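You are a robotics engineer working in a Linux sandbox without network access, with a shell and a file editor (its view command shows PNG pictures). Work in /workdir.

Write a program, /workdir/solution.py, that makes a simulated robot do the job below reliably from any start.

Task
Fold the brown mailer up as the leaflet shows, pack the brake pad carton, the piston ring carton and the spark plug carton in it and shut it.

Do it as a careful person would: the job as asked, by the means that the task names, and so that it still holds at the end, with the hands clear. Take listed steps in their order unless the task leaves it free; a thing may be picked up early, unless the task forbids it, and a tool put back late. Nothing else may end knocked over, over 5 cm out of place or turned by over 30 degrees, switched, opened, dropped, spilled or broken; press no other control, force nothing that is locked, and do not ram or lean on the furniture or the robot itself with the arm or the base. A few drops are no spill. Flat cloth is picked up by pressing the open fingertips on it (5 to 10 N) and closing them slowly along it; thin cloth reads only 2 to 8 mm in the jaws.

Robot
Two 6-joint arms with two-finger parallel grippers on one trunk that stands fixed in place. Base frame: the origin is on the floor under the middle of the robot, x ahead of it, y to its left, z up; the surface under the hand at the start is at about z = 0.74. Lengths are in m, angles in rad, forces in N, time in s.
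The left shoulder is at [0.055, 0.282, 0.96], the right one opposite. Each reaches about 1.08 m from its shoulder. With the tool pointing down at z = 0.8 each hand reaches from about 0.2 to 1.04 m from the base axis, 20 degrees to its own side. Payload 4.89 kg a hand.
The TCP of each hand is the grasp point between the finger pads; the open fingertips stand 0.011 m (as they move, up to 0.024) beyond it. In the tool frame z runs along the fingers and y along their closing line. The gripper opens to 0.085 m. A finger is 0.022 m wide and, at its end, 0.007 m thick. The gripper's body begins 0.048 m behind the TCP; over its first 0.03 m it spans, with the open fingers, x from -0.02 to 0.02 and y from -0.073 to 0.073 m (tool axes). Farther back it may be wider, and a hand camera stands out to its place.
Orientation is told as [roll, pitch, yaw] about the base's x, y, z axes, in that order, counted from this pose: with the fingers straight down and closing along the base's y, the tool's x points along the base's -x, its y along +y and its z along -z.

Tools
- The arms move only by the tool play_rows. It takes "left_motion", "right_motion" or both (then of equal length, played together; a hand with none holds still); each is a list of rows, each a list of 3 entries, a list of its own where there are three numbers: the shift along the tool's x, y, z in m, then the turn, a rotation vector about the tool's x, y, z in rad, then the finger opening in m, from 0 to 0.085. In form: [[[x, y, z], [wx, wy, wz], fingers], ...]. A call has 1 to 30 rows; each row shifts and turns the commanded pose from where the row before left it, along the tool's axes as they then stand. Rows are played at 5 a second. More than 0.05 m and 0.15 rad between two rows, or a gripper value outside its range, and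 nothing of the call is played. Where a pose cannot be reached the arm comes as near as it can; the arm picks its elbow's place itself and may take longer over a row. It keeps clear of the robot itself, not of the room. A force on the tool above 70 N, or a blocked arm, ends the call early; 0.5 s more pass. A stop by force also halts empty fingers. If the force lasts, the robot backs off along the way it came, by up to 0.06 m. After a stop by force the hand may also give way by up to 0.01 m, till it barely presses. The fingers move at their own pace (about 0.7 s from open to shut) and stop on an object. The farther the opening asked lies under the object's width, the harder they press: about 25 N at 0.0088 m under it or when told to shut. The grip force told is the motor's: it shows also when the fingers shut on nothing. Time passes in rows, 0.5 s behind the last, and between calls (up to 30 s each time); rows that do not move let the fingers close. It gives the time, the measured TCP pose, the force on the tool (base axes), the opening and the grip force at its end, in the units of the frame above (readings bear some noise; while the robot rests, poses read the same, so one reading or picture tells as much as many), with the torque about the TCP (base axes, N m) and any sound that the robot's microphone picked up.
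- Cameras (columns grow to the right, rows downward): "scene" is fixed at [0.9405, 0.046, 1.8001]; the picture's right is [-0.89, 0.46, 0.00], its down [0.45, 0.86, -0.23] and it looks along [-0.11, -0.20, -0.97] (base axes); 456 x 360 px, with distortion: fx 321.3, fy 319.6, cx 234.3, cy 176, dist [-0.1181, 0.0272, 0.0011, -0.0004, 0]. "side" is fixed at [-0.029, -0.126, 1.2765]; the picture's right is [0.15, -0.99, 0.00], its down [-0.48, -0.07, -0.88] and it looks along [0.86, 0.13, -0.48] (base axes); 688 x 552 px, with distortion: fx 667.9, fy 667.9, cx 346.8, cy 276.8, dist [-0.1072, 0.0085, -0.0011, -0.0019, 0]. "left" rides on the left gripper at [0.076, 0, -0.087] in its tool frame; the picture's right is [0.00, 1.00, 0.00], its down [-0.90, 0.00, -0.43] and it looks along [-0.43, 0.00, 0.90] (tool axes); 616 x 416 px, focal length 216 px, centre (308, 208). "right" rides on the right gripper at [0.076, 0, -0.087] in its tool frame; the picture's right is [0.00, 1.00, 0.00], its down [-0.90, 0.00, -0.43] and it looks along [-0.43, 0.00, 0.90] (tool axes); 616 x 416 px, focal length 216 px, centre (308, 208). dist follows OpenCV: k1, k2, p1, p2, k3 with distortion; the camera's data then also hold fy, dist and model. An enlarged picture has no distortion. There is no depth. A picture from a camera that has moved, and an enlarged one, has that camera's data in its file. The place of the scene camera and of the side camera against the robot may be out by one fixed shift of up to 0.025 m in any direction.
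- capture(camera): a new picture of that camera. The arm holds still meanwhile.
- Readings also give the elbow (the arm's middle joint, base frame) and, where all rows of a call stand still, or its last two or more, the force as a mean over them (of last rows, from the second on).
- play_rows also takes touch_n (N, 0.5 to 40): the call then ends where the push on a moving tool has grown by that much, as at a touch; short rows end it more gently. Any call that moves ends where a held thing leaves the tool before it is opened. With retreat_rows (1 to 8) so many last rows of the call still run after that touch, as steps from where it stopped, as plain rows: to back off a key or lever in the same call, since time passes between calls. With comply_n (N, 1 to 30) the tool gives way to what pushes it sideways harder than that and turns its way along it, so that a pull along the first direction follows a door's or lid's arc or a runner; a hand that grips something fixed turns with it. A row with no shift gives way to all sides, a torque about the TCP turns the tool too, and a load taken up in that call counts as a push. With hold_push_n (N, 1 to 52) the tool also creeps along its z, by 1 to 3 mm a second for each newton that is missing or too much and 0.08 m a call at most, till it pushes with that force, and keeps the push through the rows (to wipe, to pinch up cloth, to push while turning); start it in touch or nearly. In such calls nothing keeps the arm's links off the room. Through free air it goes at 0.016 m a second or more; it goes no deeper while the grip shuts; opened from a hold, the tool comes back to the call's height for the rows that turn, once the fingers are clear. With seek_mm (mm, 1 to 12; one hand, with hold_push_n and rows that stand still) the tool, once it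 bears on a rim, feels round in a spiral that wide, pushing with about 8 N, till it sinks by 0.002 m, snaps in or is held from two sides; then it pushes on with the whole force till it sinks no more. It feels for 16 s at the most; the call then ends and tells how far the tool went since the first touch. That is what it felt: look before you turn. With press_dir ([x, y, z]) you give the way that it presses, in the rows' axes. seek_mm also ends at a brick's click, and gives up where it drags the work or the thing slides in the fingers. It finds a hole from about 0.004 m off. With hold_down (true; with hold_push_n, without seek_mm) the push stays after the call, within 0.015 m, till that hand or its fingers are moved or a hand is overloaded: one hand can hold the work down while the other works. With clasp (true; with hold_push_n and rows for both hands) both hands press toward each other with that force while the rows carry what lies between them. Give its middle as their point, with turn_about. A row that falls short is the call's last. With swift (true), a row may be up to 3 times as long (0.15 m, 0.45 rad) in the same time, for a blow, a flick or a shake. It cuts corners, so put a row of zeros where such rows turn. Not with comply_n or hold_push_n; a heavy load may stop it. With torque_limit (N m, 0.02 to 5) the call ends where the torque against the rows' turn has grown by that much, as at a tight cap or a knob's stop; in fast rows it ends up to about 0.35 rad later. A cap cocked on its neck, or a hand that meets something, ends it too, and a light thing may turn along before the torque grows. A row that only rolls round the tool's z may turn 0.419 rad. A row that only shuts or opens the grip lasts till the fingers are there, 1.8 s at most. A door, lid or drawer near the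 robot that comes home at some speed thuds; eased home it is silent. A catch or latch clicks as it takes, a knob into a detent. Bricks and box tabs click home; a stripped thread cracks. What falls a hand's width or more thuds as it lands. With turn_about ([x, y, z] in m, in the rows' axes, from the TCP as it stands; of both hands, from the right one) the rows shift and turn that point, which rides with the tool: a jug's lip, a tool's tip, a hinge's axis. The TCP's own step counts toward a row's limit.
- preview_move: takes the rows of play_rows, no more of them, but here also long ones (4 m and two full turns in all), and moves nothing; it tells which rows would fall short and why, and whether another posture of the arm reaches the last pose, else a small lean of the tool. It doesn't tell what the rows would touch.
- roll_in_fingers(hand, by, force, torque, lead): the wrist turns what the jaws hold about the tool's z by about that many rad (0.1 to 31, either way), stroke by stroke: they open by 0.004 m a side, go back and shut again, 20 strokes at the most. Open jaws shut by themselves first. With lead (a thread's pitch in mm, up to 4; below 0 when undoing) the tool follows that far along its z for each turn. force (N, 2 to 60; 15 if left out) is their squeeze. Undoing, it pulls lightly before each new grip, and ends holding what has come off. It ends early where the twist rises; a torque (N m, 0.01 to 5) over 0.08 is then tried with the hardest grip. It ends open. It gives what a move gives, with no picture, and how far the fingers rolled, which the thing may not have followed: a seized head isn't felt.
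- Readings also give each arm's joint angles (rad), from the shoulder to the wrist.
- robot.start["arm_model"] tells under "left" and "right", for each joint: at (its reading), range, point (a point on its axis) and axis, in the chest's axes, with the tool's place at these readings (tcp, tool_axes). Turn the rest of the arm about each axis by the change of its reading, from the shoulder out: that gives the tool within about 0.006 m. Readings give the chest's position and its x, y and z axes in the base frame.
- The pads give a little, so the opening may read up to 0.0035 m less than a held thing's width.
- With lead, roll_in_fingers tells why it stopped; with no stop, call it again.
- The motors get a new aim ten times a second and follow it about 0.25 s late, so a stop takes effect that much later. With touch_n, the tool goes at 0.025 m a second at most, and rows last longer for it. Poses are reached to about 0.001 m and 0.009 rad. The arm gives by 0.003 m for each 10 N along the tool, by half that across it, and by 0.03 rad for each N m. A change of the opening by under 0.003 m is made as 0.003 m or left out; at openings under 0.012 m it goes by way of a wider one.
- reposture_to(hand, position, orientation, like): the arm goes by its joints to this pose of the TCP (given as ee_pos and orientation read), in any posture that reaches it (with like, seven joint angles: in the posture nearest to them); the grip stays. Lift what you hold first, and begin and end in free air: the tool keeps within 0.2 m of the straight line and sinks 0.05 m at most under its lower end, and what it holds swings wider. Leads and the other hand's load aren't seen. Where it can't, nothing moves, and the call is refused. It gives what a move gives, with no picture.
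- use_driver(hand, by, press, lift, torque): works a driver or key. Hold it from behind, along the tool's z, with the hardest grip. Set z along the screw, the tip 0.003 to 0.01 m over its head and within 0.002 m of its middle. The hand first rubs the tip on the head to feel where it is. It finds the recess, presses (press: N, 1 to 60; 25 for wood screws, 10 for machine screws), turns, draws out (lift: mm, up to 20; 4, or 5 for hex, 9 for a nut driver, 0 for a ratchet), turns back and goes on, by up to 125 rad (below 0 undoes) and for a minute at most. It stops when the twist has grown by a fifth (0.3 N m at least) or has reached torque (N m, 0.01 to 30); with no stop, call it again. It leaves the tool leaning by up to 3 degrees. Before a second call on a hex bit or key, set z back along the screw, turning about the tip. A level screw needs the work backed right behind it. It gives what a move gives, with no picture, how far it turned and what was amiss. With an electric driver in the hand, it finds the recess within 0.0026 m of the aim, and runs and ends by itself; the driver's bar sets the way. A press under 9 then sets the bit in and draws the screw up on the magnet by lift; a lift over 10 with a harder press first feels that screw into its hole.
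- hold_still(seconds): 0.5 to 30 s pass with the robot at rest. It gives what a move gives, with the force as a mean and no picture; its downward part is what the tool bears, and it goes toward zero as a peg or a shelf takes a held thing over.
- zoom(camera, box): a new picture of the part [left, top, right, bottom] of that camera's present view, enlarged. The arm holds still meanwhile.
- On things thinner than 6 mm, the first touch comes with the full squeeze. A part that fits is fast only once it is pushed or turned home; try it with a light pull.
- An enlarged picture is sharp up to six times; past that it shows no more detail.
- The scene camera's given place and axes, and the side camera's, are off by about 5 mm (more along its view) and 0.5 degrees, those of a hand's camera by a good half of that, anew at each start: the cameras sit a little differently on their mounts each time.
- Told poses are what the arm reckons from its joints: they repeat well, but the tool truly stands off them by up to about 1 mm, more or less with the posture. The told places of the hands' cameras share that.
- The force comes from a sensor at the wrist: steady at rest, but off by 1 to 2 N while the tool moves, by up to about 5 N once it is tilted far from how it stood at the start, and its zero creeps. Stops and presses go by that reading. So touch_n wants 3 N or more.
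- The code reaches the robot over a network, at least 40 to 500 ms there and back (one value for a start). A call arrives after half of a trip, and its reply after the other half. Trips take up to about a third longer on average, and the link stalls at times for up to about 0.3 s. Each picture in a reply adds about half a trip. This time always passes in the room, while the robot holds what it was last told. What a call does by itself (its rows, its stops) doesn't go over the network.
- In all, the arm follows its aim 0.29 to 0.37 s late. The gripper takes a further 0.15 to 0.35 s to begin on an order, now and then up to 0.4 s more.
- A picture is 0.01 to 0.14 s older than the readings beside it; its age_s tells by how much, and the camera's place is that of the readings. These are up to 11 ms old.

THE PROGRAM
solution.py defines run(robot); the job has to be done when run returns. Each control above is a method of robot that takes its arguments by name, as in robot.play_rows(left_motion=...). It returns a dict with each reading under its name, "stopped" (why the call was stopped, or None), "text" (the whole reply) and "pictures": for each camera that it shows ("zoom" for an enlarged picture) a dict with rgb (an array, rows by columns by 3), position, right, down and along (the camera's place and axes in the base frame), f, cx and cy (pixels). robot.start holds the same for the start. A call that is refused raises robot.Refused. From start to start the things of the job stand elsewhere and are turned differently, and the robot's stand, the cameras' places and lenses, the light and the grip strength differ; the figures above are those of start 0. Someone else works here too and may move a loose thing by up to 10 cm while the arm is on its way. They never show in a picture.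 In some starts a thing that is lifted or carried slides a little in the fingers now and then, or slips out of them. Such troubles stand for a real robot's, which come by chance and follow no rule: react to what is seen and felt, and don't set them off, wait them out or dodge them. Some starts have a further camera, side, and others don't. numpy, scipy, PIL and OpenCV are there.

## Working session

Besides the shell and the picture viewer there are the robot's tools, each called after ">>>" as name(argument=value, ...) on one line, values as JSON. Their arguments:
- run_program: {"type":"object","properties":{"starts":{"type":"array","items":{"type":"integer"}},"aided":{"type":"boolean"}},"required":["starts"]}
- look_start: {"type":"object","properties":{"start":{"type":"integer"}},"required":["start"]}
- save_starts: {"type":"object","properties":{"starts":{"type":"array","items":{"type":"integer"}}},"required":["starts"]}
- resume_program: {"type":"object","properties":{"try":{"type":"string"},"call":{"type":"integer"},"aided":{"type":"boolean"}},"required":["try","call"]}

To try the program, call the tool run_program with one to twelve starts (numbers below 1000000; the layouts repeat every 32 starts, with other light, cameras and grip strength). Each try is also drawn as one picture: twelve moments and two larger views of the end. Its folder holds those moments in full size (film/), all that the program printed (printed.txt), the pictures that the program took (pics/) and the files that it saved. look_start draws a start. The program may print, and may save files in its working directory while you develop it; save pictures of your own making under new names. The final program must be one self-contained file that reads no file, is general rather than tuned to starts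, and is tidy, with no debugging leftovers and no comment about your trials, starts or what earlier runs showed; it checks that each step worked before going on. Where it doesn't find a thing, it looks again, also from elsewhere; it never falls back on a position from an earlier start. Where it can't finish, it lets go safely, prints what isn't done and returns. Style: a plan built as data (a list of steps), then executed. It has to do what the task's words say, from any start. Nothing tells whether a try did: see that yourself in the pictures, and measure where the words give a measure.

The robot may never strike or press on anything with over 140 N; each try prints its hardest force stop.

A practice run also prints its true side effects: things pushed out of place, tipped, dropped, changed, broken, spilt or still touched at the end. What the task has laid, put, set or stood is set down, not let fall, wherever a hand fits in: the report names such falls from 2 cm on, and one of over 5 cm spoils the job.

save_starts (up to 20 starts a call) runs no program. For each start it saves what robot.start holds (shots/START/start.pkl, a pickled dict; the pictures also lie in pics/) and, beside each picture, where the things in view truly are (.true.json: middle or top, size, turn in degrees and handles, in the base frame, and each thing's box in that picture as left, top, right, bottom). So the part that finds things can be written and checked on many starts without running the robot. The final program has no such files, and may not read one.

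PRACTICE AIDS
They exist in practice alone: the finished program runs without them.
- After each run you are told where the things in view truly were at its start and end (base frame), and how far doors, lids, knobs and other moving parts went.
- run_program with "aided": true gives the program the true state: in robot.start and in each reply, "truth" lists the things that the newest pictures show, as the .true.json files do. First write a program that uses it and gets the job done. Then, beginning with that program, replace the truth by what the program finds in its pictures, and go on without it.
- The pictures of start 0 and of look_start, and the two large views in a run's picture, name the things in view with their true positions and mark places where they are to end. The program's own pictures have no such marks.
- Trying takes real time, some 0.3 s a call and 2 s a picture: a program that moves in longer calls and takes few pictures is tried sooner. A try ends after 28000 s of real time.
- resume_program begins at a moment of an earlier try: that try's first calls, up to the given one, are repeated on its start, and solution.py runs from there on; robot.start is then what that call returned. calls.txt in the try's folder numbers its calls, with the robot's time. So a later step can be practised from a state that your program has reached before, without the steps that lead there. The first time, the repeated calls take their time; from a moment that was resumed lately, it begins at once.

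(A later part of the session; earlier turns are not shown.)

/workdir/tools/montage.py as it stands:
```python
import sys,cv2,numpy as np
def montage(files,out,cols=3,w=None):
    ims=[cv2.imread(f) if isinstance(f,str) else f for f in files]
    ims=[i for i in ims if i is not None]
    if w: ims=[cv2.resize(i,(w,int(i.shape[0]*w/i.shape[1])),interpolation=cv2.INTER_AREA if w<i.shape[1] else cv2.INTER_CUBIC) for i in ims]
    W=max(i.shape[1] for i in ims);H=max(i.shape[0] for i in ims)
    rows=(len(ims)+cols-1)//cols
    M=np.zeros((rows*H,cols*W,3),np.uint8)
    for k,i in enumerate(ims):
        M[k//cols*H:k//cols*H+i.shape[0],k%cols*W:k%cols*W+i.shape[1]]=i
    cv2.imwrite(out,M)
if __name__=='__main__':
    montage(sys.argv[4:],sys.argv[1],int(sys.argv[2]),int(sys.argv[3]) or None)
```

```bash
cd /workdir && cat src/c_plan.py
```

```text
# --------------------------------------------------------------------------- poses in the mailer frame

LID_HINGE = np.array([0, 59.7, 54.5])
LID_LENGTH = 114.4


def standby(side):
    return hand_pose((215 * side, 60, 130), -90, (12 * side, 0))


def on_floor(z):
    return hand_pose((-48, 3, z), -90, gap=70)


def on_right_lining(z):
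    return hand_pose((180, 0, z), 0, (15, 0), 70, part=(11, 0, 0))


def on_blank(y, z):
    """Spread fingertips that come low from the front, so that the lid can swing over them."""
    return hand_pose((0, y, z), -90, (0, -38 if y < -50 else -58), 85, part=(11, 0, 0))


def under_lid(angle):
    x, radius, azimuth, *lean = blend([(22, -107, 125, 180, -52, 0), (45, -107, 120, 165, -55, 8),
                                       (65, -100, 110, 135, -55, 22), (85, -75, 100, 105, -52, 18),
                                       (110, -60, 90, 90, -45, 5), (125, -35, 70, 90, -32, 5),
                                       (140, 0, 50, 90, -10, 10)], angle)
    return hand_pose((x, 59 + radius * cos(angle), radius * sin(angle)), azimuth, lean, part=(-11, 0, 0))


def against_lid(angle, way):
    """The left fingertips on the raised lid, to tip it toward the front (way 1) or the back (way -1)."""
    y, z = place((59, HALF_CARD, angle), (110, -way * HALF_CARD))
    return pushing((-65, y, z), np.array([0, -way, 0]), 180, (-20, 45 * way))


def under_front_wall(angle):
    y, z = place((59, HALF_CARD, angle), (43, -HALF_CARD))
    return hand_pose((55, -y, z), -90, (0, -45), part=(-11, 0, 0))


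def behind_ear(side, wall, slope, angle, spare=0):
    """At an ear, bent by `angle`, of the front or back wall that stands at `slope`."""
    end = 1 if wall == "back" else -1
    x, inward = place((95, 0, angle), (40, -12 - spare))
    y, z = place((59, HALF_CARD, slope), (24, inward))
    outward, back = blend([(0, 28, 5), (60, 32, -15), (100, 25, -28), (150, 16, -30)], angle) \
        if wall == "back" else (10, 0.6 * (slope - 90))
    return hand_pose((x * side, y * end, z), 90 - 90 * side, (outward * side, back))


def on_front_wall(angle, gap=0):
    return hand_pose((55, -59 - 14 * cos(angle), HALF_CARD + 14 * sin(angle)), 0, (0, angle - 90), gap)


def at_side(side, x, z, lean=50, gap=0):
    """Coming from one side, with the inner fingertip at a point."""
    return hand_pose((x * side, 0, z), -90, (lean * side, 0), gap, part=(0, side * gap / 2, 0))


def under_side_wall(side, angle):
    return at_side(side, *place((98.3, HALF_CARD, angle), (96, -8)))


def on_lining(side, angle, radius, lean, gap):
    return at_side(side, *place((98.3, 54.5, angle), (3, radius)), lean, gap)


def astride(side, x, z, gap=0):
    return hand_pose((x * side, 0, z), -90, gap=gap)


def on_left_wall(z):
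    return hand_pose((-103, -10, z), 180, (-25, 0), 50)


def tipped(angle):
    """The direction that lies tipped by an angle from straight up toward the front."""
    return np.array([0, -sin(angle), cos(angle)])


def on_tuck(side, lid=0, tuck=0, gap=0, out=14):
    point = LID_HINGE + (40 * side, 0, 0) + LID_LENGTH * tipped(lid) + out * tipped(lid + tuck)
    return hand_pose(point, 90 - 90 * side, (0, -lid - tuck), gap)


def behind_wing(side, angle, spare=0):
    x, forward = place((87, 0, angle), (30, -HALF_CARD - spare))
    outward, back = blend([(0, 15, 15), (90, 30, -12), (175, 22, -32)], angle)
    direction = np.array([-side * sin(angle), -cos(angle), 0])
    return pushing(LID_HINGE + (x * side, -forward, 72), direction, 90 - 90 * side, (outward * side, back))


def on_lid(lid, inset, lean, gap):
    """The rear fingertip on the lid's outside, `inset` from the tuck flap's crease."""
    point = LID_HINGE + (LID_LENGTH - inset) * tipped(lid) - HALF_CARD * tipped(lid + 90)
    return hand_pose(point + gap / 2 * tipped(90 - lean), 0, (0, lean), gap)


def on_lid_and_tuck(lid, tuck, gap):
    """The rear fingertip on the lid and the front one on the tuck flap."""
    crease = LID_HINGE + LID_LENGTH * tipped(lid)
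    point = crease + 30 * tipped(lid + tuck) - HALF_CARD * tipped(lid + tuck + 90)
    slant = lid + np.degrees(np.arcsin(((point - crease) @ tipped(lid + 90) + HALF_CARD) / gap))
    return hand_pose(point - gap / 2 * tipped(slant), 0, (0, 90 - slant), gap)


# --------------------------------------------------------------------------- planning

EDGE_DISTANCE = 73
BALANCE = (0, 50, 0)
MARGIN = 15

# The ground that the hands pass low over while they fold the mailer.
WORK_AREA = np.array([point for point in product(range(-345, 346, 10), range(-80, 261, 10))
                      if abs(point[1]) <= 20 or abs(point[0]) <= 165])

Grasp = namedtuple("Grasp", "carton side turn lean tilt opening depth")


def blank_holds():
    """Ways to hold the flat blank between two fingertips that stand in notches of its outline."""
    wing, tuck, back, front = (120.5, 121.7, 20), (98, 232.8, 35), (164, 71, 45), (164, -71, -45)
    for pair, mirror in product(((wing, wing), (wing, tuck), (wing, front), (tuck, front), (back, front)), (1, -1)):
        notches = [(x * way, y, 90 + (outward - 90) * way) for (x, y, outward), way in zip(pair, (-mirror, mirror))]
        for left, right in (notches, notches[::-1]):
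            for leans, azimuths in product(((0, 0), (0, 18), (18, 0)), product((0, 180), repeat=2)):
                yield dict(zip(HANDS, zip((left, right), azimuths, leans)))


def in_notch(hold, side, spot, out=0, z=0):
    notch, azimuth, lean = hold[side]
    pose = hand_pose((out - 11 + 3 * sin(lean), 0, z), azimuth, (-lean, 0), part=(-11 * cos(azimuth), 0, 0))
    return place_pose(compose(spot, notch), pose)


HOLDS = sorted(blank_holds(), key=lambda hold: hold[LEFT][2] + hold[RIGHT][2])
ENTRY = 26
HELD_BLANK = np.vstack([BLANK, *(place(notch, (ENTRY + 4, 0)) for notch in {hold[LEFT][0] for hold in HOLDS})])


def on_carton(grasp, spot, lift=0, gap=None):
    """The pose that holds a carton `lift` above a spot, or stands there with another gap."""
    lowest = 3 + 11 * sin(grasp.lean) + (grasp.opening / 2 + 6.5) * sin(abs(grasp.tilt))
    z = max(grasp.carton.height - grasp.depth, lowest) + lift
    pose = hand_pose((0, 0, z), 0, (grasp.lean, grasp.tilt), gap or grasp.carton.width)
    return place_pose(compose(spot, (0, 0, grasp.turn)), pose)


def rim_points(slabs):
    return np.concatenate([np.linspace(top, np.roll(top, 1, axis=0), 12).reshape(-1, 3) for _, top in slabs])


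def arm_spheres(side, pose):
    """Spheres (x, y, z, radius) around hand and arm at a base-frame pose, and the reach to spare."""
    axes, base, half = tool_axes(pose), ARM_BASE[side], pose[6] / 2
    wrist = pose[:3] - (242 + tip_offset(pose[6])) * axes[:, 2]
    swing = heading(wrist - base) - side * np.degrees(np.arcsin(134 / max(np.hypot(*(wrist - base)[:2]), 134)))
    ahead, outward = np.array([cos(swing), sin(swing), 0]), side * np.array([sin(swing), -cos(swing), 0])
    link = side * np.cross(outward, axes[:, 2])
    link /= np.linalg.norm(link)
    joint = wrist - 100 * link + 134 * outward
    stretch = np.linalg.norm(joint - base)
    rise = heading([(joint - base) @ ahead, (joint - base)[2]]) \
        + np.degrees(np.arccos(min((425 ** 2 + stretch ** 2 - 392 ** 2) / (850 * stretch), 1)))
    elbow = base + 425 * (ahead * cos(rise) + (0, 0, sin(rise)))
    twist = np.degrees(np.arccos(np.clip(-link @ axes[:, 0], -1, 1)))
    platform = np.hypot(max(joint[0] - 160, 0), max(joint[2] - 800, 0)) - 66

    hand = np.array([(x, way * (half + 5.5), -back, 7) for x, way, back in product((-4, 4), (-1, 1), (7, 18, 30))]
                    + [(0, way * y, -back, size) for way in (-1, 1) for y, back, size in ((half + 17, 50, 15), (42, 86, 22))]
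                    + [(80, 0, -122, 22), (-40, 0, -125, 18), (0, 0, -150, 40)])
    hand[:, :3] = hand[:, :3] @ axes.T + pose[:3]
    forearm = [wrist, wrist - 100 * link, joint - 60 * outward, joint + 58 * outward, *np.linspace(joint, elbow, 7)]
    upper_arm = [elbow - 70 * outward, *(np.linspace(elbow, base, 5) - 145 * outward)]
    spheres = np.vstack([hand, [(*point, 42) for point in forearm], [(*point, 60) for point in upper_arm]])
    return spheres, min(817 - stretch, stretch - 130, platform, 3 * (175 - twist))


class Site:
    """What is known to stand on the table, and what the arms can do among it."""

    def __init__(self, hands):
        self.hands = hands
        self.leaflet = self.mailer = self.work = None
        self.folds, self.cartons = {}, {}

    def clearance(self, points):
        """How far points are from the leaflet and from the wall behind the table."""
        x, y, z = points[:, :3].T
        left, right, front = self.leaflet
        return np.minimum(np.max([left - x, x - right, front + z / 4 - y], axis=0), TABLE[1] + 20 - y)

    def arm(self, side, pose):
        """An arm's spheres at a pose, and its room to spare against its limits and the fixed things."""
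        spheres, reach = arm_spheres(side, self.hands.to_base(pose))
        spheres = place(inverse(self.hands.table), spheres) - (0, 0, self.hands.table_height, 0)
        return spheres, min(reach, (self.clearance(spheres) - spheres[:, 3]).min()) - MARGIN

    def in_box(self, spot):
        return bool(self.folds) and (np.abs(place(inverse(self.mailer), spot[:2])) < (90, 58)).all()

    def ground(self, spot):
        return 2 * HALF_CARD * self.in_box(spot)

    def outline(self, carton):
        return place(self.cartons[carton], rim_points(carton_shape(carton)))

    def work_spot(self):
        """Where to fold: square to the table, with the front wall over its edge, in reach of both arms."""
        hardest = ((LEFT, under_lid(22)), (LEFT, under_lid(85)), (LEFT, at_side(LEFT, 245, 10)), (LEFT, on_tuck(LEFT)),
                   (RIGHT, at_side(RIGHT, 245, 10)), (RIGHT, shifted(behind_wing(RIGHT, 0, 15), x=30)), (RIGHT, standby(RIGHT)),
                   (RIGHT, on_blank(-EDGE_DISTANCE - 28, -11)), (RIGHT, on_blank(-18, 0)),
                   (RIGHT, shifted(behind_ear(RIGHT, "back", 81, 0, 45), x=25, z=45)))

        def merit(spot):
            room = min(self.arm(side, place_pose(spot, pose))[1] for side, pose in hardest)
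            return min(room, 20) - abs(spot[0] - place(self.mailer, BALANCE)[0]) / 100

        return max((np.array([x, EDGE_DISTANCE, 0.0]) for x in range(240, TABLE[0] - 240, 5)), key=merit)

    def swept(self, route):
        """The ground that the blank passes over on a route, and that the work then needs."""
        return np.concatenate([place(spot, HELD_BLANK) for spot in route] + [place(self.work, WORK_AREA)])

    def in_the_way(self, route):
        swept = self.swept(route)
        return [carton for carton in self.cartons if cdist(self.outline(carton)[::3, :2], swept).min() < 22]

    def routes(self):
        """Chains of spots that lead the blank to the work spot: straight there, or turning it on the way."""
        start, goal = compose(self.mailer, BALANCE), compose(self.work, BALANCE)
        turning = [start[:2], *product(goal[0] + np.arange(-120, 81, 40), (150, 190, 230))]
        for stops in [(start, goal)] + [(start, np.r_[at, start[2]], np.r_[at, 0], goal) for at in turning]:
            legs = [np.linspace(a, b, int(np.abs((b - a) / (20, 20, 6)).max() + 1.9))[1:] for a, b in zip(stops, stops[1:])]
            yield [compose(middle, inverse(BALANCE)) for middle in np.vstack([start, *legs])]

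    def effort(self, route):
        room = [self.clearance(np.c_[place(spot, BLANK), np.zeros(len(BLANK))]).min() for spot in route]
        return len(route) + 25 * len(self.in_the_way(route)) + 20 * max(0, min(room[0], 2 * MARGIN) - min(room))

    def strokes(self, route):
        """Splits a route into holds and the spots that each leads through. Empty if the arms can't follow it."""
        @cache
        def finger(side, grip, index):
            pose, entry = (in_notch({side: grip}, side, route[index], out, 50) for out in (0, ENTRY))
            spheres, room = self.arm(side, pose)
            return pose[:2], spheres, min(room, self.arm(side, entry)[1], *(pose[:2] - MARGIN), *(entry[:2] - 5))

        def possible(hold, index):
            (left_tip, left, left_room), (right_tip, right, right_room) = (finger(*each, index) for each in hold.items())
            crossed = (right_tip - left_tip) @ (cos(-30), sin(-30)) < 60
            return min(left_room, right_room) > 0 and not crossed \
                and (cdist(left[:, :3], right[:, :3]) - left[:, 3:] - right[:, 3]).min() > 3 * MARGIN

        strokes, first = [], 0
        while first < len(route) - 1:
            ends = [next((k for k in range(first, len(route)) if not possible(hold, k)), len(route)) for hold in HOLDS]
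            if max(ends) < first + 2:
                return []
            strokes.append((HOLDS[np.argmax(ends)], route[first:max(ends)]))
            first = max(ends) - 1
        return strokes

    def way_to_work(self):
        """The easiest route that the arms can follow, and its first stroke."""
        for route in sorted(self.routes(), key=self.effort):
            for stroke in self.strokes(route):
                return route, stroke
        raise Trouble("there is no room to slide the mailer")

    def side_of(self, spot):
        return RIGHT if spot[0] > self.work[0] else LEFT

    def grasp(self, carton, depth):
        """The best way to take a carton by its long sides."""
        spot = self.cartons[carton]
        side = self.side_of(spot)
        others = np.concatenate([place(self.mailer, rim_points(mailer_shape(self.folds))) - (0, 0, 8)]
                                + [self.outline(other) for other in self.cartons if other != carton])
        now = self.hands.unwound(side, self.hands.base_pose(side))[3]

        def merit(grasp):
            pose = on_carton(grasp, spot, gap=grasp.opening)
            spheres, room = self.arm(side, pose)
            free = (cdist(spheres[:, :3], others) - spheres[:, 3:]).min()
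            twist = abs(self.hands.unwound(side, self.hands.to_base(pose))[3] - now)
            return 10 * min(room, 0) + 6 * min(free, 4) + grasp.opening - grasp.lean - 5 * abs(grasp.tilt) - twist / 20

        turns = range(0, 360, 90 if carton.length == carton.width else 180)
        return max((Grasp(carton, side, turn, lean, tilt, carton.width + spare, depth)
                    for turn, lean, tilt, spare in product(turns, (8, 16, 24, 32), (0, -8, 8), (24, 12))), key=merit)

    def parking(self, grasp, start, route):
        """The nearest free spot for a carton, out of the way of a route."""
        swept = self.swept(route)[::2]
        others = [spot[:2] for spot in self.cartons.values()]

        def merit(spot):
            room = min(self.arm(grasp.side, on_carton(grasp, spot))[1], cdist([spot[:2]], swept).min() - 80,
                       self.clearance(np.array([[*spot[:2], 0]]))[0] - 80,
                       *(np.linalg.norm(other - spot[:2]) - 115 for other in others))
            return 20 * min(room, 0) - np.linalg.norm(spot[:2] - start)

        spots = [np.array([x, y, -90.0]) for x, y in product(*(range(55, size - 50, 25) for size in TABLE))]
        return max((spot for spot in spots if self.side_of(spot) == grasp.side), key=merit)
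```

```bash
cd /workdir && head -c 29000 src/d_job.py
```

```text
# --------------------------------------------------------------------------- the job

def camera_pose(point, azimuth, lean=(0, 0)):
    return hand_pose(point, azimuth, lean, part=(76, 0, -111))


TRIES = 4
UPRIGHT = 88
LOOKOUTS = (
    {LEFT: camera_pose((230, 70, 440), 90, (0, -33)), RIGHT: camera_pose((600, 50, 420), 90, (0, -33))},
    {LEFT: camera_pose((100, 280, 400), 180, (-10, 0)), RIGHT: camera_pose((640, 60, 400), -90, (-15, -10))},
)


class Job:
    """The steps of the work. Each begins and ends with the hands clear of the mailer."""

    def __init__(self, robot):
        self.robot = robot
        self.hands = Hands(robot)
        self.site = Site(self.hands)
        self.mounts = {side: np.zeros(6) for side in HANDS}

    # Looking

    def views(self, *sides):
        return [View(self.robot.capture(camera=HANDS[side])["pictures"][HANDS[side]], self.hands, self.mounts[side])
                for side in sides or HANDS]

    def views_from(self, poses):
        self.hands.frame = np.zeros(3)
        self.hands.move_both({side: [pose] for side, pose in poses.items()})
        return self.views()

    def views_of_blank(self):
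        x, y, _ = place(self.site.mailer, BALANCE)
        return self.views_from({LEFT: camera_pose((x - 200, min(y, 300), 300), 180, (-10, 0)),
                                RIGHT: camera_pose((min(x + 130, 620), max(y - 170, 20), 300), -60)})

    def see_mailer(self, views, bent=()):
        """Finds the mailer anew, and measures the creases that should have been bent to the given angles."""
        site, bent = self.site, dict(bent)

        def measured(spot):
            folds = {**site.folds, **bent}
            for name, angle in bent.items():
                low, high = sorted((site.folds.get(name, 0), angle))
                folds[name] = measure_fold(views, spot, folds, name, np.arange(low - 9, high + 12, 3))
            return folds

        def fitted(spot, folds):
            return match(views, "card", mailer_shape, spot, folds, [name for name in ("front", "back", "lid") if name in folds])

        guesses = [follow_mailer(views, site.mailer, folds) for folds in (measured(site.mailer), {**site.folds, **bent})]
        spot = fitted(*max(guesses, key=lambda guess: guess.support)[:2]).spot
        fit = fitted(spot, measured(spot))
        if fit.support < 30:
            raise Trouble("the mailer can't be made out")
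        site.mailer, site.folds = fit.spot, fit.folds
        return fit.support

    def see_cartons(self, views, cartons=CARTONS):
        """Notes where the views show cartons, and returns those that they don't show."""
        spots = {carton: find_carton(views, carton, self.site.ground) for carton in cartons}
        self.site.cartons.update({carton: spot for carton, spot in spots.items() if spot is not None})
        return [carton for carton, spot in spots.items() if spot is None]

    def search(self):
        """Looks from one place after another for the cartons whose spots aren't known."""
        lost = [carton for carton in CARTONS if carton not in self.site.cartons]
        looks = [partial(self.views_from, poses) for poses in LOOKOUTS]
        if self.site.folds:
            looks = [partial(self.view_of_inside, LEFT), self.stand_by, *looks]
        for look in looks:
            lost = lost and self.see_cartons(look(), lost)
        if lost:
            raise Trouble(f"the {lost[0].name} is not in sight")

    def survey(self):
        hands, site = self.hands, self.site
        hands.table = np.zeros(3)
        hands.table = find_table(View(self.robot.capture(camera="scene")["pictures"]["scene"], hands, np.zeros(6)))
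        views = self.views_from(LOOKOUTS[0])
        site.mailer = find_blank(views)
        views += self.views_of_blank()
        spot = match(views, "card", mailer_shape, site.mailer, calibrate=True).spot
        corner = find_corner(views)
        hands.table, site.mailer = compose(hands.table, corner), compose(inverse(corner), spot)
        site.leaflet = find_leaflet(views)
        site.work = site.work_spot()
        self.see_cartons(views)
        self.search()

    def stand_by(self):
        """Takes both hands to the mailer's sides and returns their views."""
        hands = self.hands
        hands.frame = self.site.mailer
        paths = {}
        for side in HANDS:
            pose = hands.pose(side)
            raised = at_height(pose, max(pose[2], 95))
            paths[side] = [raised, shifted(raised, x=side * max(0, 215 - side * pose[0])), standby(side), None]
        hands.move_both(paths)
        hands.settle(*HANDS)
        return self.views()

    def view_of_inside(self, side):
        above = hand_pose((0, -10, 100), -90, (0, -8), 60)
        outside = abs(self.hands.pose(side)[0]) > 100
        self.hands.move(side, *([shifted(above, x=215 * side)] if outside else []), above, None)
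        return self.views(side)

    # Cartons

    def here(self, spot):
        """A table-frame spot in the frame that the hands now move in."""
        return compose(inverse(self.hands.frame), spot)

    def past_lid(self, side, pose):
        """The pose from which a hand can reach another without meeting the raised lid."""
        return shifted(pose, x=side * max(0, 235 - side * pose[0])) if self.site.folds else pose

    def lift_over(self, spot):
        return 75 if self.site.folds and abs(spot[0]) < 170 and abs(spot[1]) < 130 else 42

    def holding(self, grasp, spot, lift=0, gap=None):
        """The pose on a carton above a table-frame spot, in the frame that the hands now move in."""
        return on_carton(grasp, self.here(spot), self.site.ground(spot) + lift, gap)

    def check_grip(self, grasp):
        if abs(self.hands.gap(grasp.side) - grasp.carton.width) > 6:
            raise Trouble(f"the {grasp.carton.name} is not between the fingers")

    def pick_up(self, carton, depth):
        hands, site = self.hands, self.site
        for look in range(5):
            grasp, spot = site.grasp(carton, depth), site.cartons.pop(carton)
            side, lift = grasp.side, self.lift_over(self.here(spot))
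            over = self.holding(grasp, spot, lift + 10, grasp.opening)
            off = hands.pose(side) - over
            if look and np.linalg.norm(off[:3]) < 10 and abs(wrap(off[3])) < 10:
                break
            hands.move(side, *([self.past_lid(side, over)] if look == 0 else []), over, None)
            hands.settle(side)
            if carton in self.see_cartons(self.views(side)):
                raise Trouble(f"the {carton.name} is no longer where it was")
        else:
            raise Trouble(f"the {carton.name} can't be made out well")
        hands.move(side, self.holding(grasp, spot, depth + 6, grasp.opening))
        if hands.move(side, self.holding(grasp, spot, 0, grasp.opening), touch_n=8):
            raise Trouble(f"a finger met something beside the {carton.name}")
        hands.squeeze[side] = 10
        hands.move(side, self.holding(grasp, spot), None, None)
        self.check_grip(grasp)
        hands.move(side, self.holding(grasp, spot, lift), step=15)
        return grasp._replace(turn=0, tilt=0, depth=carton.height - on_carton(grasp, spot)[2])

    def set_down(self, grasp, spot):
        hands, side, carton = self.hands, grasp.side, grasp.carton
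        self.check_grip(grasp)
        hands.move(side, self.holding(grasp, spot, -0.5), touch_n=5)
        pose = with_gap(hands.pose(side), carton.width + 4)
        hands.squeeze[side] = 0
        hands.move(side, pose, None, None)
        hands.move(side, at_height(pose, max(pose[2], 30)), at_height(pose, 85), step=20)
        self.site.cartons[carton] = spot

    def park(self, carton, route):
        self.hands.frame = np.zeros(3)
        grasp = self.pick_up(carton, 17)
        spot = self.site.parking(grasp, self.hands.pose(grasp.side)[:2], route)
        self.hands.move(grasp.side, self.holding(grasp, spot, self.lift_over(spot)), self.holding(grasp, spot, 20), step=30)
        self.set_down(grasp, spot)

    # The flat blank

    def slide(self, hold, spots):
        """Sets two fingertips on the table in notches of the blank and leads it through spots."""
        hands, site = self.hands, self.site
        hands.frame = np.zeros(3)
        hands.move_both({side: [in_notch(hold, side, spots[0], ENTRY, z) for z in (70, 50)] for side in HANDS})
        self.see_mailer(self.views())
        if np.abs(compose(inverse(spots[0]), site.mailer)).max() > 8:
            return
        spots = [site.mailer, *spots[1:]]
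        hands.move_both({side: [in_notch(hold, side, spots[0], ENTRY, 28)] for side in HANDS})
        for side in HANDS:
            hands.move(side, in_notch(hold, side, spots[0], ENTRY, 5), in_notch(hold, side, spots[0], ENTRY, -8), touch_n=4)
        heights = [(hands.pose(side, measured=True) - in_notch(hold, side, spots[0]))[2] for side in HANDS]
        if np.ptp(heights) > 2.2:
            raise Trouble("a fingertip did not come down on the table")
        z = np.mean(heights)
        hands.move_both({side: [in_notch(hold, side, spots[0], out, z) for out in (ENTRY, 0)] + [None] for side in HANDS}, step=7)
        hands.move_both({side: [in_notch(hold, side, spot, 0, z) for spot in spots] + [None] for side in HANDS}, step=22)
        hands.move_both({side: [in_notch(hold, side, spots[-1], 5, z), None, in_notch(hold, side, spots[-1], 5, 55)]
                         for side in HANDS})
        site.mailer = spots[-1]

    def bring_to_edge(self):
        site = self.site
        for _ in range(12):
            self.search()
            placed = (np.abs(compose(inverse(site.work), site.mailer)) < (12, 5, 2)).all()
            route, stroke = ([site.mailer], None) if placed else site.way_to_work()
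            cartons = site.in_the_way(route)
            if cartons:
                self.park(cartons[0], route)
            elif placed:
                return
            else:
                self.slide(*stroke)
            views = self.views_of_blank()
            self.see_mailer(views)
            self.see_cartons(views)
        raise Trouble("the mailer does not come to lie at the table's edge")

    # Walls

    def raise_back_wall(self):
        """Pressing the overhang down lifts the lid's end, so that a finger gets under it."""
        hands, overhang = self.hands, -self.site.mailer[1] - 28
        hands.move_both({LEFT: [shifted(under_lid(22), x=-40, z=30), shifted(under_lid(22), x=-36)],
                         RIGHT: [on_blank(overhang, 50), on_blank(overhang, 6)]})
        hands.move(RIGHT, on_blank(overhang, -11), None, step=3)
        hands.move(LEFT, under_lid(22), step=15)
        hands.move(RIGHT, on_blank(overhang, -1), step=2)
        hands.move(RIGHT, on_blank(overhang, 25), on_blank(-18, 25), on_blank(-18, 12), on_blank(-18, 5), step=20)
        hands.hold_down(RIGHT, 22)
        hands.move(LEFT, *map(under_lid, (33, 45, 55, 65, 75, 85)), None, step=15)
        hands.move(LEFT, *map(under_lid, (97, 110, 125)), None, step=15)
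        hands.move(LEFT, *map(under_lid, (110, 97, 85, 75, 65, 55)), shifted(under_lid(50), x=-80, z=20), step=25)
        hands.ease_off(RIGHT)

    def crease_back_wall(self):
        """Folded almost flat onto the floor, the wall springs back no farther than upright."""
        hands = self.hands
        hands.move_both({LEFT: [shifted(under_lid(45), x=-70, z=10), under_lid(45)],
                         RIGHT: [on_right_lining(50), on_right_lining(6)]})
        hands.hold_down(RIGHT, 25)
        hands.move(LEFT, *map(under_lid, (55, 65, 75, 85, 97, 110, 125, 140)), None, step=20)
        hands.move(LEFT, shifted(under_lid(140), 0, -8, -22), *[None] * 20, step=6)
        hands.move(LEFT, *map(under_lid, (140, 125, 110, 97, 85, 75)), shifted(under_lid(70), x=-80, z=20), step=25)
        hands.ease_off(RIGHT)

    def hold_floor(self):
        self.hands.move(LEFT, shifted(on_floor(115), -140, -35), shifted(on_floor(80), y=-35), shifted(on_floor(30), y=-20),
                        on_floor(5))
        self.hands.hold_down(LEFT, 25)

    def raise_front_wall(self):
        hands, below = self.hands, shifted(under_front_wall(0), y=2, z=-8)
        self.hold_floor()
        hands.move(RIGHT, shifted(below, 60, -35, 60), shifted(below, y=-30), None, below)
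        hands.move(RIGHT, *map(under_front_wall, (0, 15, 30, 45)), None, step=8)
        hands.move(RIGHT, *map(under_front_wall, (60, 75, 90, 105, 120, 130, 143)), None, None, step=12)
        hands.move(RIGHT, *map(under_front_wall, (120, 100, 80, 60)), shifted(under_front_wall(60), 0, -30, 50), step=25)
        hands.move(RIGHT, shifted(standby(RIGHT), y=-110))
        hands.ease_off(LEFT)

    def sweep_ears(self, side, front_slope):
        hands = self.hands
        back, front = partial(behind_ear, side, "back", 81), partial(behind_ear, side, "front", front_slope)
        sweep = (*range(0, 136, 15), 172)
        hands.move(side, shifted(back(0, 45), x=25 * side, z=45), shifted(back(0, 45), x=-8 * side), None)
        hands.move(side, *map(back, sweep), None, step=20)
        hands.move(side, *map(back, (135, 110, 85)), shifted(back(70), z=50), shifted(front(0, 16), z=65), front(0, 16))
        hands.move(side, *map(front, sweep), None)
        hands.move(side, *map(front, (135, 115)), shifted(front(100), z=55))

    def fold_right_ears(self):
        self.hold_floor()
        self.sweep_ears(RIGHT, self.site.folds["front"])
        self.hands.ease_off(LEFT)

    def fold_left_ears(self):
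        self.take_front_wall()
        self.sweep_ears(LEFT, 72)
        self.leave_front_wall()

    def pinch(self, side, pose, what):
        self.hands.move(side, pose, None, None, None)
        if not 0.8 < self.hands.gap(side) < 16:
            raise Trouble(f"the fingers missed the {what}")

    def take_front_wall(self):
        slope = self.site.folds["front"]
        ready = on_front_wall(slope, 50)
        self.hands.move(RIGHT, shifted(ready, 100, -28, 95), shifted(ready, y=-28, z=70), shifted(ready, y=-3))
        self.pinch(RIGHT, on_front_wall(72), "front wall")

    def leave_front_wall(self):
        pose = with_gap(self.hands.pose(RIGHT), 40)
        self.hands.move(RIGHT, pose, None, None)
        self.hands.move(RIGHT, shifted(pose, *-75 * tool_axes(pose)[:, 2]))

    def take_left_wall(self):
        self.hands.move(LEFT, shifted(astride(LEFT, 190, 120, 36), y=-10), astride(LEFT, 95, 80, 36), astride(LEFT, 95, 16, 36))
        self.pinch(LEFT, astride(LEFT, 95, 16), "left wall")

    def get_under_side(self, side):
        """The hand that holds the box tips it, and the other slips a finger under the raised side wall."""
        hands = self.hands
        level = hands.pose(-side)
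        tilted = turned(level, (0, -8 * side, 0), np.array([-99 * side, 0, 0]))
        hands.move_both({side: [at_side(side, 245, 70), at_side(side, 240, 10)], -side: [None, tilted]})
        hands.move(side, at_side(side, 194, 10), None, step=15)
        hands.move_both({side: [under_side_wall(side, 20), under_side_wall(side, 32), None], -side: [None, level]}, step=10)

    def roll_over(self, side):
        """Raises a side wall and turns its lining over the ears. The fingers end astride the wall."""
        hands, lining = self.hands, partial(on_lining, side)
        hands.move(side, *(under_side_wall(side, angle) for angle in (45, 60, 75, 88)), None, step=15)
        hands.move(side, lining(-8, 40, 50, 55), lining(10, 40, 46, 55), lining(35, 41, 42, 55), lining(55, 44, 38, 57),
                   None, step=10)
        hands.move(side, lining(80, 47, 34, 60), lining(95, 49, 28, 58), lining(110, 49, 22, 53), lining(125, 49, 12, 45),
                   astride(side, 81, 20, 38), astride(side, 85, 12, 30), None, step=10)

    def pinch_lining(self, side):
        """Squeezes the lining against its wall, which brings the tabs to their slots."""
        hands = self.hands
        for _ in range(3):
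            hands.move(side, astride(side, 89, 10, 22), astride(side, 92.5, 10, 15), astride(side, 95, 11), None, None, step=10)
            closed = hands.gap(side) < 12
            hands.move(side, astride(side, 95 if closed else 88, 11, 30), None, None)
            if closed:
                break
        hands.move(side, astride(side, 95, 72, 30), None)

    def seat_tabs(self, side):
        hands, clicks = self.hands, self.hands.clicks
        hands.move(side, astride(side, 91, 70), None, None)
        for z in (46, 40):
            hands.move(side, astride(side, 91, 60))
            hands.move(side, astride(side, 91, z), None, step=4)
            seated = hands.clicks > clicks or hands.pose(side, measured=True)[2] < 55
            hands.move(side, astride(side, 91, 70))
            if seated:
                self.site.folds.update({f"{HANDS[side]} {part}": 90 for part in ("front ear", "back ear", "rim", "lining")})
                return
        raise Trouble(f"the {HANDS[side]} wall's tabs did not click home")

    def set_back_wall(self):
        hands, slope = self.hands, self.site.folds["back"]
        way = 1 if slope < UPRIGHT else -1
        ready = against_lid(slope - 10 * way, way)
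        hands.move(LEFT, shifted(ready, x=-130), ready, None)
        hands.settle(LEFT)
        hands.move(LEFT, against_lid(UPRIGHT + 1.5 * way, way), None, None, step=6)
        hands.move(LEFT, ready, shifted(ready, x=-150), standby(LEFT))

    def lock_wall(self, side):
        """The other hand holds the box. The lining only fits between upright front and back walls."""
        hands = self.hands
        if side == LEFT:
            self.take_front_wall()
            self.set_back_wall()
            hands.move(RIGHT, on_front_wall(UPRIGHT))
        else:
            self.take_left_wall()
        if self.site.folds.get(f"{HANDS[side]} wall", 0) < 75:
            self.get_under_side(side)
            self.roll_over(side)
        else:
            hands.move(side, *(astride(side, x, z, 40) for x, z in ((190, 120), (85, 80), (85, 12))), step=25)
        self.pinch_lining(side)
        if side == RIGHT:
            hands.move(LEFT, with_gap(hands.pose(LEFT), 30), None)
        self.seat_tabs(side)
        if side == LEFT:
            self.leave_front_wall()

    # Packing

    def find_inside(self, carton, side):
        """Looks into the box, and returns a carton's spot in it with the turn counted from its proper one."""
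        if carton in self.see_cartons(self.view_of_inside(side)):
            del self.site.cartons[carton]
            raise Trouble(f"the {carton.name} is not in the box")
        x, y, yaw = self.here(self.site.cartons[carton])
        period = 90 if carton.length == carton.width else 180
        return x, y, (yaw + 90 + period / 2) % period - period / 2

    def carry_in(self, carton, depth, x):
        hands = self.hands
        inside = self.site.in_box(self.site.cartons[carton])
        grasp = self.pick_up(carton, depth)
        side, spot = grasp.side, np.array([x, 3, -90])
        gate = on_carton(grasp, (235 * side, -5, -90), max(50, self.lift_over(hands.pose(side))))
        way_in = [] if inside else [self.past_lid(side, hands.pose(side)), gate, on_carton(grasp, (165 * side, -5, -90), 72)]
        hands.move(side, *way_in, on_carton(grasp, spot, 72), None, on_carton(grasp, spot, 40), step=30)
        self.set_down(grasp, compose(self.site.mailer, spot))
        return side

    def push(self, side, carton, start, x):
        """Slides a carton along the box to x with a fingertip."""
        hands, way, z = self.hands, np.sign(x - start[0]), carton.height - 4

        def finger(middle, z):
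            return hand_pose((middle - way * (carton.width / 2 + 13), start[1], z), -90, (0, -8))

        hands.move(side, finger(start[0] - 5 * way, 70), None, None, finger(start[0] - 5 * way, 35))
        if hands.move(side, finger(start[0] - 5 * way, z), touch_n=6):
            raise Trouble(f"there is no room for a finger beside the {carton.name}")
        hands.move(side, finger(x, z), None, None, finger(x - 8 * way, z), None, step=6)
        hands.move(side, finger(x - 8 * way, 85))

    def pack(self, carton, depth, drop, final):
        """Sets a carton down at x = `drop`, where the fingers fit in, and pushes it on to x = `final`."""
        site = self.site
        if len(site.cartons) < len(CARTONS):
            self.search()
            self.see_mailer(self.stand_by())
        side = LEFT if site.in_box(site.cartons[carton]) else self.carry_in(carton, depth, drop)
        for _ in range(4):
            x, y, turn = self.find_inside(carton, side)
            if abs(turn) > 15 or abs(y - 3) > 54 - carton.length / 2 or not min(drop, final) - 20 < x < max(drop, final) + 20:
                self.see_mailer(self.stand_by())
                side = self.carry_in(carton, depth, drop)
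            elif (final - x) * np.sign(final - drop) > 2.5:
                self.push(side, carton, (x, y), final)
            else:
                return
        raise Trouble(f"the {carton.name} does not come to lie in its place")

    # The lid

    def take_tuck(self, side):
        self.hands.move(side, hand_pose((190 * side, 20, 245), 90 - 90 * side, gap=60),
                        on_tuck(side, gap=60, out=76), on_tuck(side, gap=60))
        self.pinch(side, on_tuck(side), "lid")

    def fold_wing(self, side):
        hands, wing = self.hands, partial(behind_wing, side)
        self.take_tuck(-side)
        hands.move(side, shifted(wing(0, 15), x=30 * side), wing(0, 15))
        hands.move(side, *map(wing, (*range(0, 161, 20), 175)), None, None)
        hands.move(side, wing(150), wing(120), wing(90, 10), shifted(wing(90), x=50 * side, z=20))
        hands.move(-side, on_tuck(-side, gap=50), None, None, on_tuck(-side, gap=50, out=76))

    def hold_left_wall(self):
        self.hands.move(LEFT, shifted(on_left_wall(90), x=-40), on_left_wall(58))
        self.hands.hold_down(LEFT, 20)

    def fold_tuck(self):
        hands = self.hands
        self.hold_left_wall()
        self.take_tuck(RIGHT)
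        for lid, tuck in ((-3, 25), (-6, 50), (-9, 75), (-12, 108)):
            hands.move(RIGHT, on_tuck(RIGHT, lid, tuck), None)
        hands.move(RIGHT, on_tuck(RIGHT, -5, 75), on_tuck(RIGHT, 0, 52))
        hands.move(RIGHT, on_tuck(RIGHT, 0, 52, 60), None, None, on_tuck(RIGHT, 0, 52, 60, out=80))
        hands.ease_off(LEFT)

    def shut(self):
        """One finger brings the lid down while the other bends the tuck flap in behind the front wall."""
        hands, ready = self.hands, on_lid(-5, 12, 10, 85)
        self.hold_left_wall()
        hands.move(RIGHT, shifted(ready, 190, 0, 85), shifted(ready, z=70), ready, None)
        hands.move(RIGHT, on_lid(20, 18, 25, 85), on_lid(42, 25, 32, 85), None, step=15)
        hands.move(RIGHT, on_lid(45, 55, 32, 85), None, step=15)
        for lid, tuck, gap in ((47, 55, 74), (49, 75, 68), (51, 95, 59), (54, 116, 51), (63, 116, 51), (72, 112, 51)):
            hands.move(RIGHT, on_lid_and_tuck(lid, tuck, gap), None, step=10)
        hands.move(RIGHT, on_lid(76, 45, 0, 51), on_lid(78, 25, 0, 51), None, step=10)
        hands.move(RIGHT, on_lid(85, 25, 0, 51), None, on_lid(93, 25, 0, 51), None, step=5)
        hands.move(RIGHT, shifted(on_lid(90, 25, 0, 51), z=60), step=15)
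        hands.ease_off(LEFT)

    # Carrying out steps

    def let_go(self):
        """Sets down what the hands carry, frees what they hold and draws them back the way that they point."""
        hands = self.hands
        for side in sorted(HANDS, key=lambda side: side == hands.holding_down):
            hands.settle(side)
            gripping = hands.gap(side) > hands.opening[side] - hands.squeeze[side] + 1.5
            if gripping and hands.squeeze[side]:
                hands.move(side, at_height(hands.pose(side), 0), touch_n=5)
            hands.squeeze[side] = 0
            if gripping:
                hands.move(side, with_gap(hands.pose(side), min(hands.gap(side) + 10, 85)), None, None)
            pose = hands.pose(side)
            if pose[2] < 200:
                hands.move(side, shifted(pose, *-70 * tool_axes(pose)[:, 2]), step=20)
        hands.holding_down = None

    def check(self, step):
        """Looks at the mailer, and returns the step's creases that are not as they should be."""
        if step.action is Job.survey:
            return []
        self.see_mailer(self.stand_by(), {name: np.mean(span) for name, span in step.folds.items()})
        return [name for name, (low, high) in step.folds.items() if not low <= self.site.folds[name] <= high]

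    def perform(self, step):
        """Tries a step until it has worked. Returns None then, or else the last trouble."""
        trouble = None
        for _ in range(TRIES):
            try:
                if trouble:
                    self.let_go()
                    self.check(step)
                step.action(self, *step.arguments)
                for name in self.check(step):
                    raise Trouble(f"the crease of the {name} panel stands at {self.site.folds[name]:.0f} degrees")
                return None
            except (Trouble, self.robot.Refused) as error:
                trouble = error
        return trouble


# A step's `folds` are the ranges that creases have to be seen in when it is done.
Step = namedtuple("Step", "title action arguments folds")

PLAN = [
    Step("find the things", Job.survey, (), {}),
    Step("slide the mailer to the table's edge", Job.bring_to_edge, (), {}),
    Step("raise the back wall", Job.raise_back_wall, (), {"back": (48, 72)}),
    Step("crease the back wall", Job.crease_back_wall, (), {"back": (87, 100)}),
    Step("raise the front wall", Job.raise_front_wall, (), {"front": (55, 85)}),
    Step("fold in the right ears", Job.fold_right_ears, (),
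         {"back": (60, 100), "front": (40, 80), "right back ear": (75, 100), "right front ear": (75, 100)}),
    Step("fold in the left ears", Job.fold_left_ears, (),
         {"front": (55, 85), "left back ear": (75, 100), "left front ear": (75, 100)}),
    Step("roll the left wall over and lock it", Job.lock_wall, (LEFT,),
         {"back": (80, 96), "front": (78, 98), "left wall": (80, 100)}),
    Step("roll the right wall over and lock it", Job.lock_wall, (RIGHT,), {"right wall": (80, 100)}),
    Step("pack the brake pad carton", Job.pack, (BRAKE, 16, 29, 53), {}),
    Step("pack the piston ring carton", Job.pack, (PISTON, 14, -27, -51), {}),
    Step("pack the spark plug carton", Job.pack, (SPARK, 9, 1, 1), {}),
    Step("fold the lid's right wing", Job.fold_wing, (RIGHT,), {"right wing": (80, 104)}),
    Step("fold the lid's left wing", Job.fold_wing, (LEFT,), {"left wing": (80, 104)}),
    Step("fold the tuck flap", Job.fold_tuck, (), {"tuck": (35, 70)}),
    Step("shut the lid", Job.shut, (), {"lid": (86, 96)}),
]


def run(robot):
    job = Job(robot)
    for number, step in enumerate(PLAN):
        trouble = job.perform(step)
        if trouble:
            with suppress(Trouble, robot.Refused):
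                job.let_go()
            print(f"Stopped: {trouble}.")
            print("Not done: " + "; ".join(step.title for step in PLAN[number:]) + ".")
            return
    print("The mailer is folded, packed and shut.")
```

```bash
cd /workdir && tail -c +29001 src/d_job.py; cat dev/wrap.py; cat tools/build.py; cat tools/last.sh
```

```text
# ===== DEV WRAPPER =====
import pickle, sys, base64, traceback
np.set_printoptions(precision=1, suppress=True, linewidth=250)
SHORT={'front wall':'F','back wall':'B','lid':'Lid','tuck flap':'T','left front ear':'LFE','right front ear':'RFE','left back ear':'LBE','right back ear':'RBE',
 'left outer wall':'LO','left wall top':'LT','left inner wall':'LI','right outer wall':'RO','right wall top':'RT','right inner wall':'RI','left lid wing':'LW','right lid wing':'RW'}
MINE={'front':'F','back':'B','lid':'Lid','tuck':'T','left front ear':'LFE','right front ear':'RFE','left back ear':'LBE','right back ear':'RBE',
 'left wall':'LO','left rim':'LT','left lining':'LI','right wall':'RO','right rim':'RT','right lining':'RI','left wing':'LW','right wing':'RW'}
def log(*a): open('log.txt','a').write(' '.join(str(x) for x in a)+'\n')
def fm(v,k=0): return ','.join(f'{x:.{k}f}' for x in v)
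class Spy:
    def __init__(s,robot):
        s.r=robot; s.Refused=robot.Refused; s.start=robot.start; s.n=0; s.T={}; s.P={}; s.job=None; s.pics=[]; s.upd(robot.start); s.k=0
    def upd(s,r): s.T.update({t['name'].replace('brown mailer ',''):t for t in r.get('truth',[])})
    def true(s,name):
        t=s.T.get(name)
        return None if t is None else compose(inverse(s.job.hands.table),np.r_[np.array(t['centre'][:2])*1000,t['yaw']])
    def angles(s,all=False):
        o=[]
        for n,a in SHORT.items():
            if n in s.T and (abs(s.T[n]['now']-s.P.get(n,0))>=2 and not all or all and abs(s.T[n]['now'])>=2):
                s.P[n]=s.T[n]['now']; o.append(f"{a}={s.P[n]:.0f}")
        m=s.job.site.mailer
        if m is not None:
            for n in ['brown mailer']+[c.name for c in CARTONS]:
                if n in s.T:
                    t=s.T[n]; k=np.r_[np.array(t['centre'])*1000,t['yaw'],t.get('tilt',0)]
                    if np.abs(k-s.P.get(n,k)).max()>1.5 or all and n[:5]=='brown':
                        o.append(f"{n[:3] if n[:5]!='brown' else ''}@{fm(compose(inverse(m),s.true(n)))}"+(f"z{k[2]-740:.0f}" if n[:5]!='brown' or k[2]>743 else '')+(f" tilt{k[4]:.0f}" if k[4] else '')); s.P[n]=k
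                    s.P.setdefault(n,k)
        return ' '.join(o)
    def __getattr__(s,name):
        def call(**kw):
            r=getattr(s.r,name)(**kw); s.n+=1; s.upd(r); H=s.job.hands
            if name=='capture': s.pics.append((kw['camera'],r['pictures'][kw['camera']])); return r
            f=sys._getframe(1)
            while f.f_code.co_name in('move','move_both'): f=f.f_back
            old,H.reply=H.reply,r; o=[]
            for side,h in HANDS.items():
                if h+'_motion' in kw:
                    m=H.pose(side,True); e=place((0,0,-H.table[2]-H.frame[2]),H.tcp(side)[0]-H.aim[side][0])
                    o.append(f"{h[0].upper()} {fm(m[:2])},{m[2]:.1f} F{fm(place((0,0,-H.table[2]-H.frame[2]),H.force(side)))} g{m[6]:.1f}"+(f"/{r[h+'_finger_force']:.0f}N" if m[6]>.5 and r[h+'_finger_force']>2 else '')+(' ERR'+fm(e) if np.linalg.norm(e)>2.5 else ''))
            H.reply=old
            extra=[l[:110] for l in r['text'].split('\n') if not l.startswith(('time','left_','right_','chest','left joints','right joints','stops so far','hardest press'))]
            extra=['touch' if 'changed by as much' in e else 'LEFT-TOOL '+e[11:24] if 'left the tool' in e else e for e in extra]
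            log(f"#{s.n} {f.f_code.co_name}",*o,'|',s.angles(),*(['>>']+extra if extra else []))
            return r
        return call
_Job=Job
def _init(self,robot,_o=Job.__init__):
    _o(self,Spy(robot)); self.robot.job=self
    if STATE:
        d=pickle.loads(base64.b64decode(STATE)); self.robot.n=d['n']; self.robot.T={**d['T'],**self.robot.T}
        self.hands.__dict__.update(d['hands']); self.site.__dict__.update(d['site']); self.mounts=d['mounts']
        self.site.cartons={c:d['cartons'][c.name] for c in CARTONS if c.name in d['cartons']}
Job.__init__=_init
def _state(self):
    return dict(n=self.robot.n,T=dict(self.robot.T),mounts=self.mounts,hands={k:v for k,v in self.hands.__dict__.items() if k in('table','table_height','frame','opening')},
                site={k:v for k,v in self.site.__dict__.items() if k not in('hands','cartons')},cartons={c.name:v for c,v in self.site.cartons.items()})
def _views(self,*sides,_o=Job.views):
    s=self.robot; s.pics=[]; v=_o(self,*sides)
    pickle.dump(dict(_state(self),pics=s.pics,step=s.k,caller=sys._getframe(1).f_code.co_name),open(f'look_{s.n:03d}.pkl','wb')); return v
Job.views=_views
def _see(self,views,*a,_o=Job.see_mailer,**k):
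    r=_o(self,views,*a,**k); s=self.robot; t=s.true('brown mailer'); site=self.site; inv={v:k for k,v in SHORT.items()}
    e=compose(inverse(t),site.mailer) if t is not None else site.mailer
    log(f'  see#{s.n} err',fm(e,1),'->',r,*[f"{MINE[n]}={a:.0f}"+(f"({s.T[inv[MINE[n]]]['now']:.0f})" if inv[MINE[n]] in s.T else '') for n,a in site.folds.items() if inv[MINE[n]] not in s.T or abs(a-s.T[inv[MINE[n]]]['now'])>3])
    if CHEAT and t is not None and np.abs(e).max()>3: site.mailer=t; log('!! used truth',fm(e,1))
    return r
Job.see_mailer=_see
def _cart(self,views,*a,_o=Job.see_cartons,**k):
    old=dict(self.site.cartons); r=_o(self,views,*a,**k); o=[]
    for c,sp in self.site.cartons.items():
        t=self.robot.true(c.name); m=90 if c.length==c.width else 180
        if sp is not old.get(c): o.append(c.colour+(' err '+fm(np.r_[sp[:2]-t[:2],(sp[2]-t[2]+m/2)%m-m/2]) if t is not None else ' '+fm(sp)))
    log(f'  cartons#{self.robot.n}',*o); return r
Job.see_cartons=_cart
def _perform(self,step,_o=Job.perform):
    s=self.robot; s.k=k=PLAN.index(step)
    if k<FIRST or k>LAST+1: return
    pickle.dump(_state(self),open(f'state_{k}_{s.n}.pkl','wb')); n=s.n
    if k>LAST: return
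    try: return _o(self,step)
    finally: log(f'== {k} {step.title} #{n}-{s.n} t{self.hands.reply["time"]:.0f}',s.angles(True))
Job.perform=_perform
def _ti(self,m): Exception.__init__(self,m); log('!! Trouble',m)
Trouble.__init__=_ti
def run(robot,_o=run):
    try: _o(robot)
    except Exception as e: log('!! END',type(e).__name__,e,'' if isinstance(e,Trouble) else traceback.format_exc())
def snap(job,name,at=(0,0,40),rad=170,cam='side'):
    s=job.robot; H=job.hands
    if not hasattr(s,'cams') or not isinstance(s.cams,dict): s.cams={}
    if cam not in s.cams:
        try: s.cams[cam]=s.capture(camera=cam)['pictures'][cam]
        except s.Refused: return snap(job,name,at,rad,'scene')
    c=s.cams[cam]; v=View(c,H,np.zeros(6)); p=place(job.site.mailer,at); u,w=v.project(p); k=c['f']*rad/v.ahead(p)[2]; Hh,Ww=c['rgb'].shape[:2]
    r=s.r.zoom(camera=cam,box=[int(max(0,u-k)),int(max(0,w-k*.78)),int(min(Ww,u+k)),int(min(Hh,w+k*.78))]); s.n+=1; s.upd(r)
    cv2.imwrite(name+'.png',r['pictures']['zoom']['rgb'][:,:,::-1]); log('  pic',name,s.angles())
"""build.py final | build.py dev [cheat] [last=K] [from=runs/NNN_startS:K]"""
import sys,glob,base64
src=''.join(open(f).read() for f in sorted(glob.glob('/workdir/src/*.py'))); A=dict((a.split('=')+[1])[:2] for a in sys.argv[1:])
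if 'final' not in A:
    st,first='',0
    if 'from' in A:
        d,k=A['from'].split(':'); f=sorted(glob.glob(f'/workdir/{d}/state_{k}_*.pkl'),key=lambda f:int(f[:-4].split('_')[-1]))[0]; st=base64.b64encode(open(f,'rb').read()).decode(); first=int(k); print('resume call',f[:-4].split('_')[-1])
    src+=open('/workdir/dev/wrap.py').read()+f"\nCHEAT={'cheat' in A}; FIRST={first}; LAST={A.get('last',99)}; STATE={st!r}\n"
    if 'tries' in A: src+=f"TRIES={A['tries']}\n"
    if 'extra' in A: src+=open('/workdir/dev/'+A['extra']+'.py').read()
open('/workdir/solution.py','w').write(src); compile(src,'solution.py','exec'); print(len(src.split('\n')),'lines')
#!/bin/bash
# usage: last.sh cols width names...
cd /workdir; d=$(ls -d runs/* | tail -1); cat $d/log.txt | cut -c1-260
c=$1; w=$2; shift; shift; f=""
if [ $# -eq 0 ]; then f=$(ls -tr $d/*.png | grep -v film.png); else for n in "$@"; do f="$f $(ls $d/$n.png)"; done; fi
[ -n "$c" ] && python3 tools/montage.py tmp/m.png $c $w $f; date
```

```bash
cd /workdir && python3 tools/build.py dev from=runs/051_start4:9
```

```text
resume call 136
1572 lines
```

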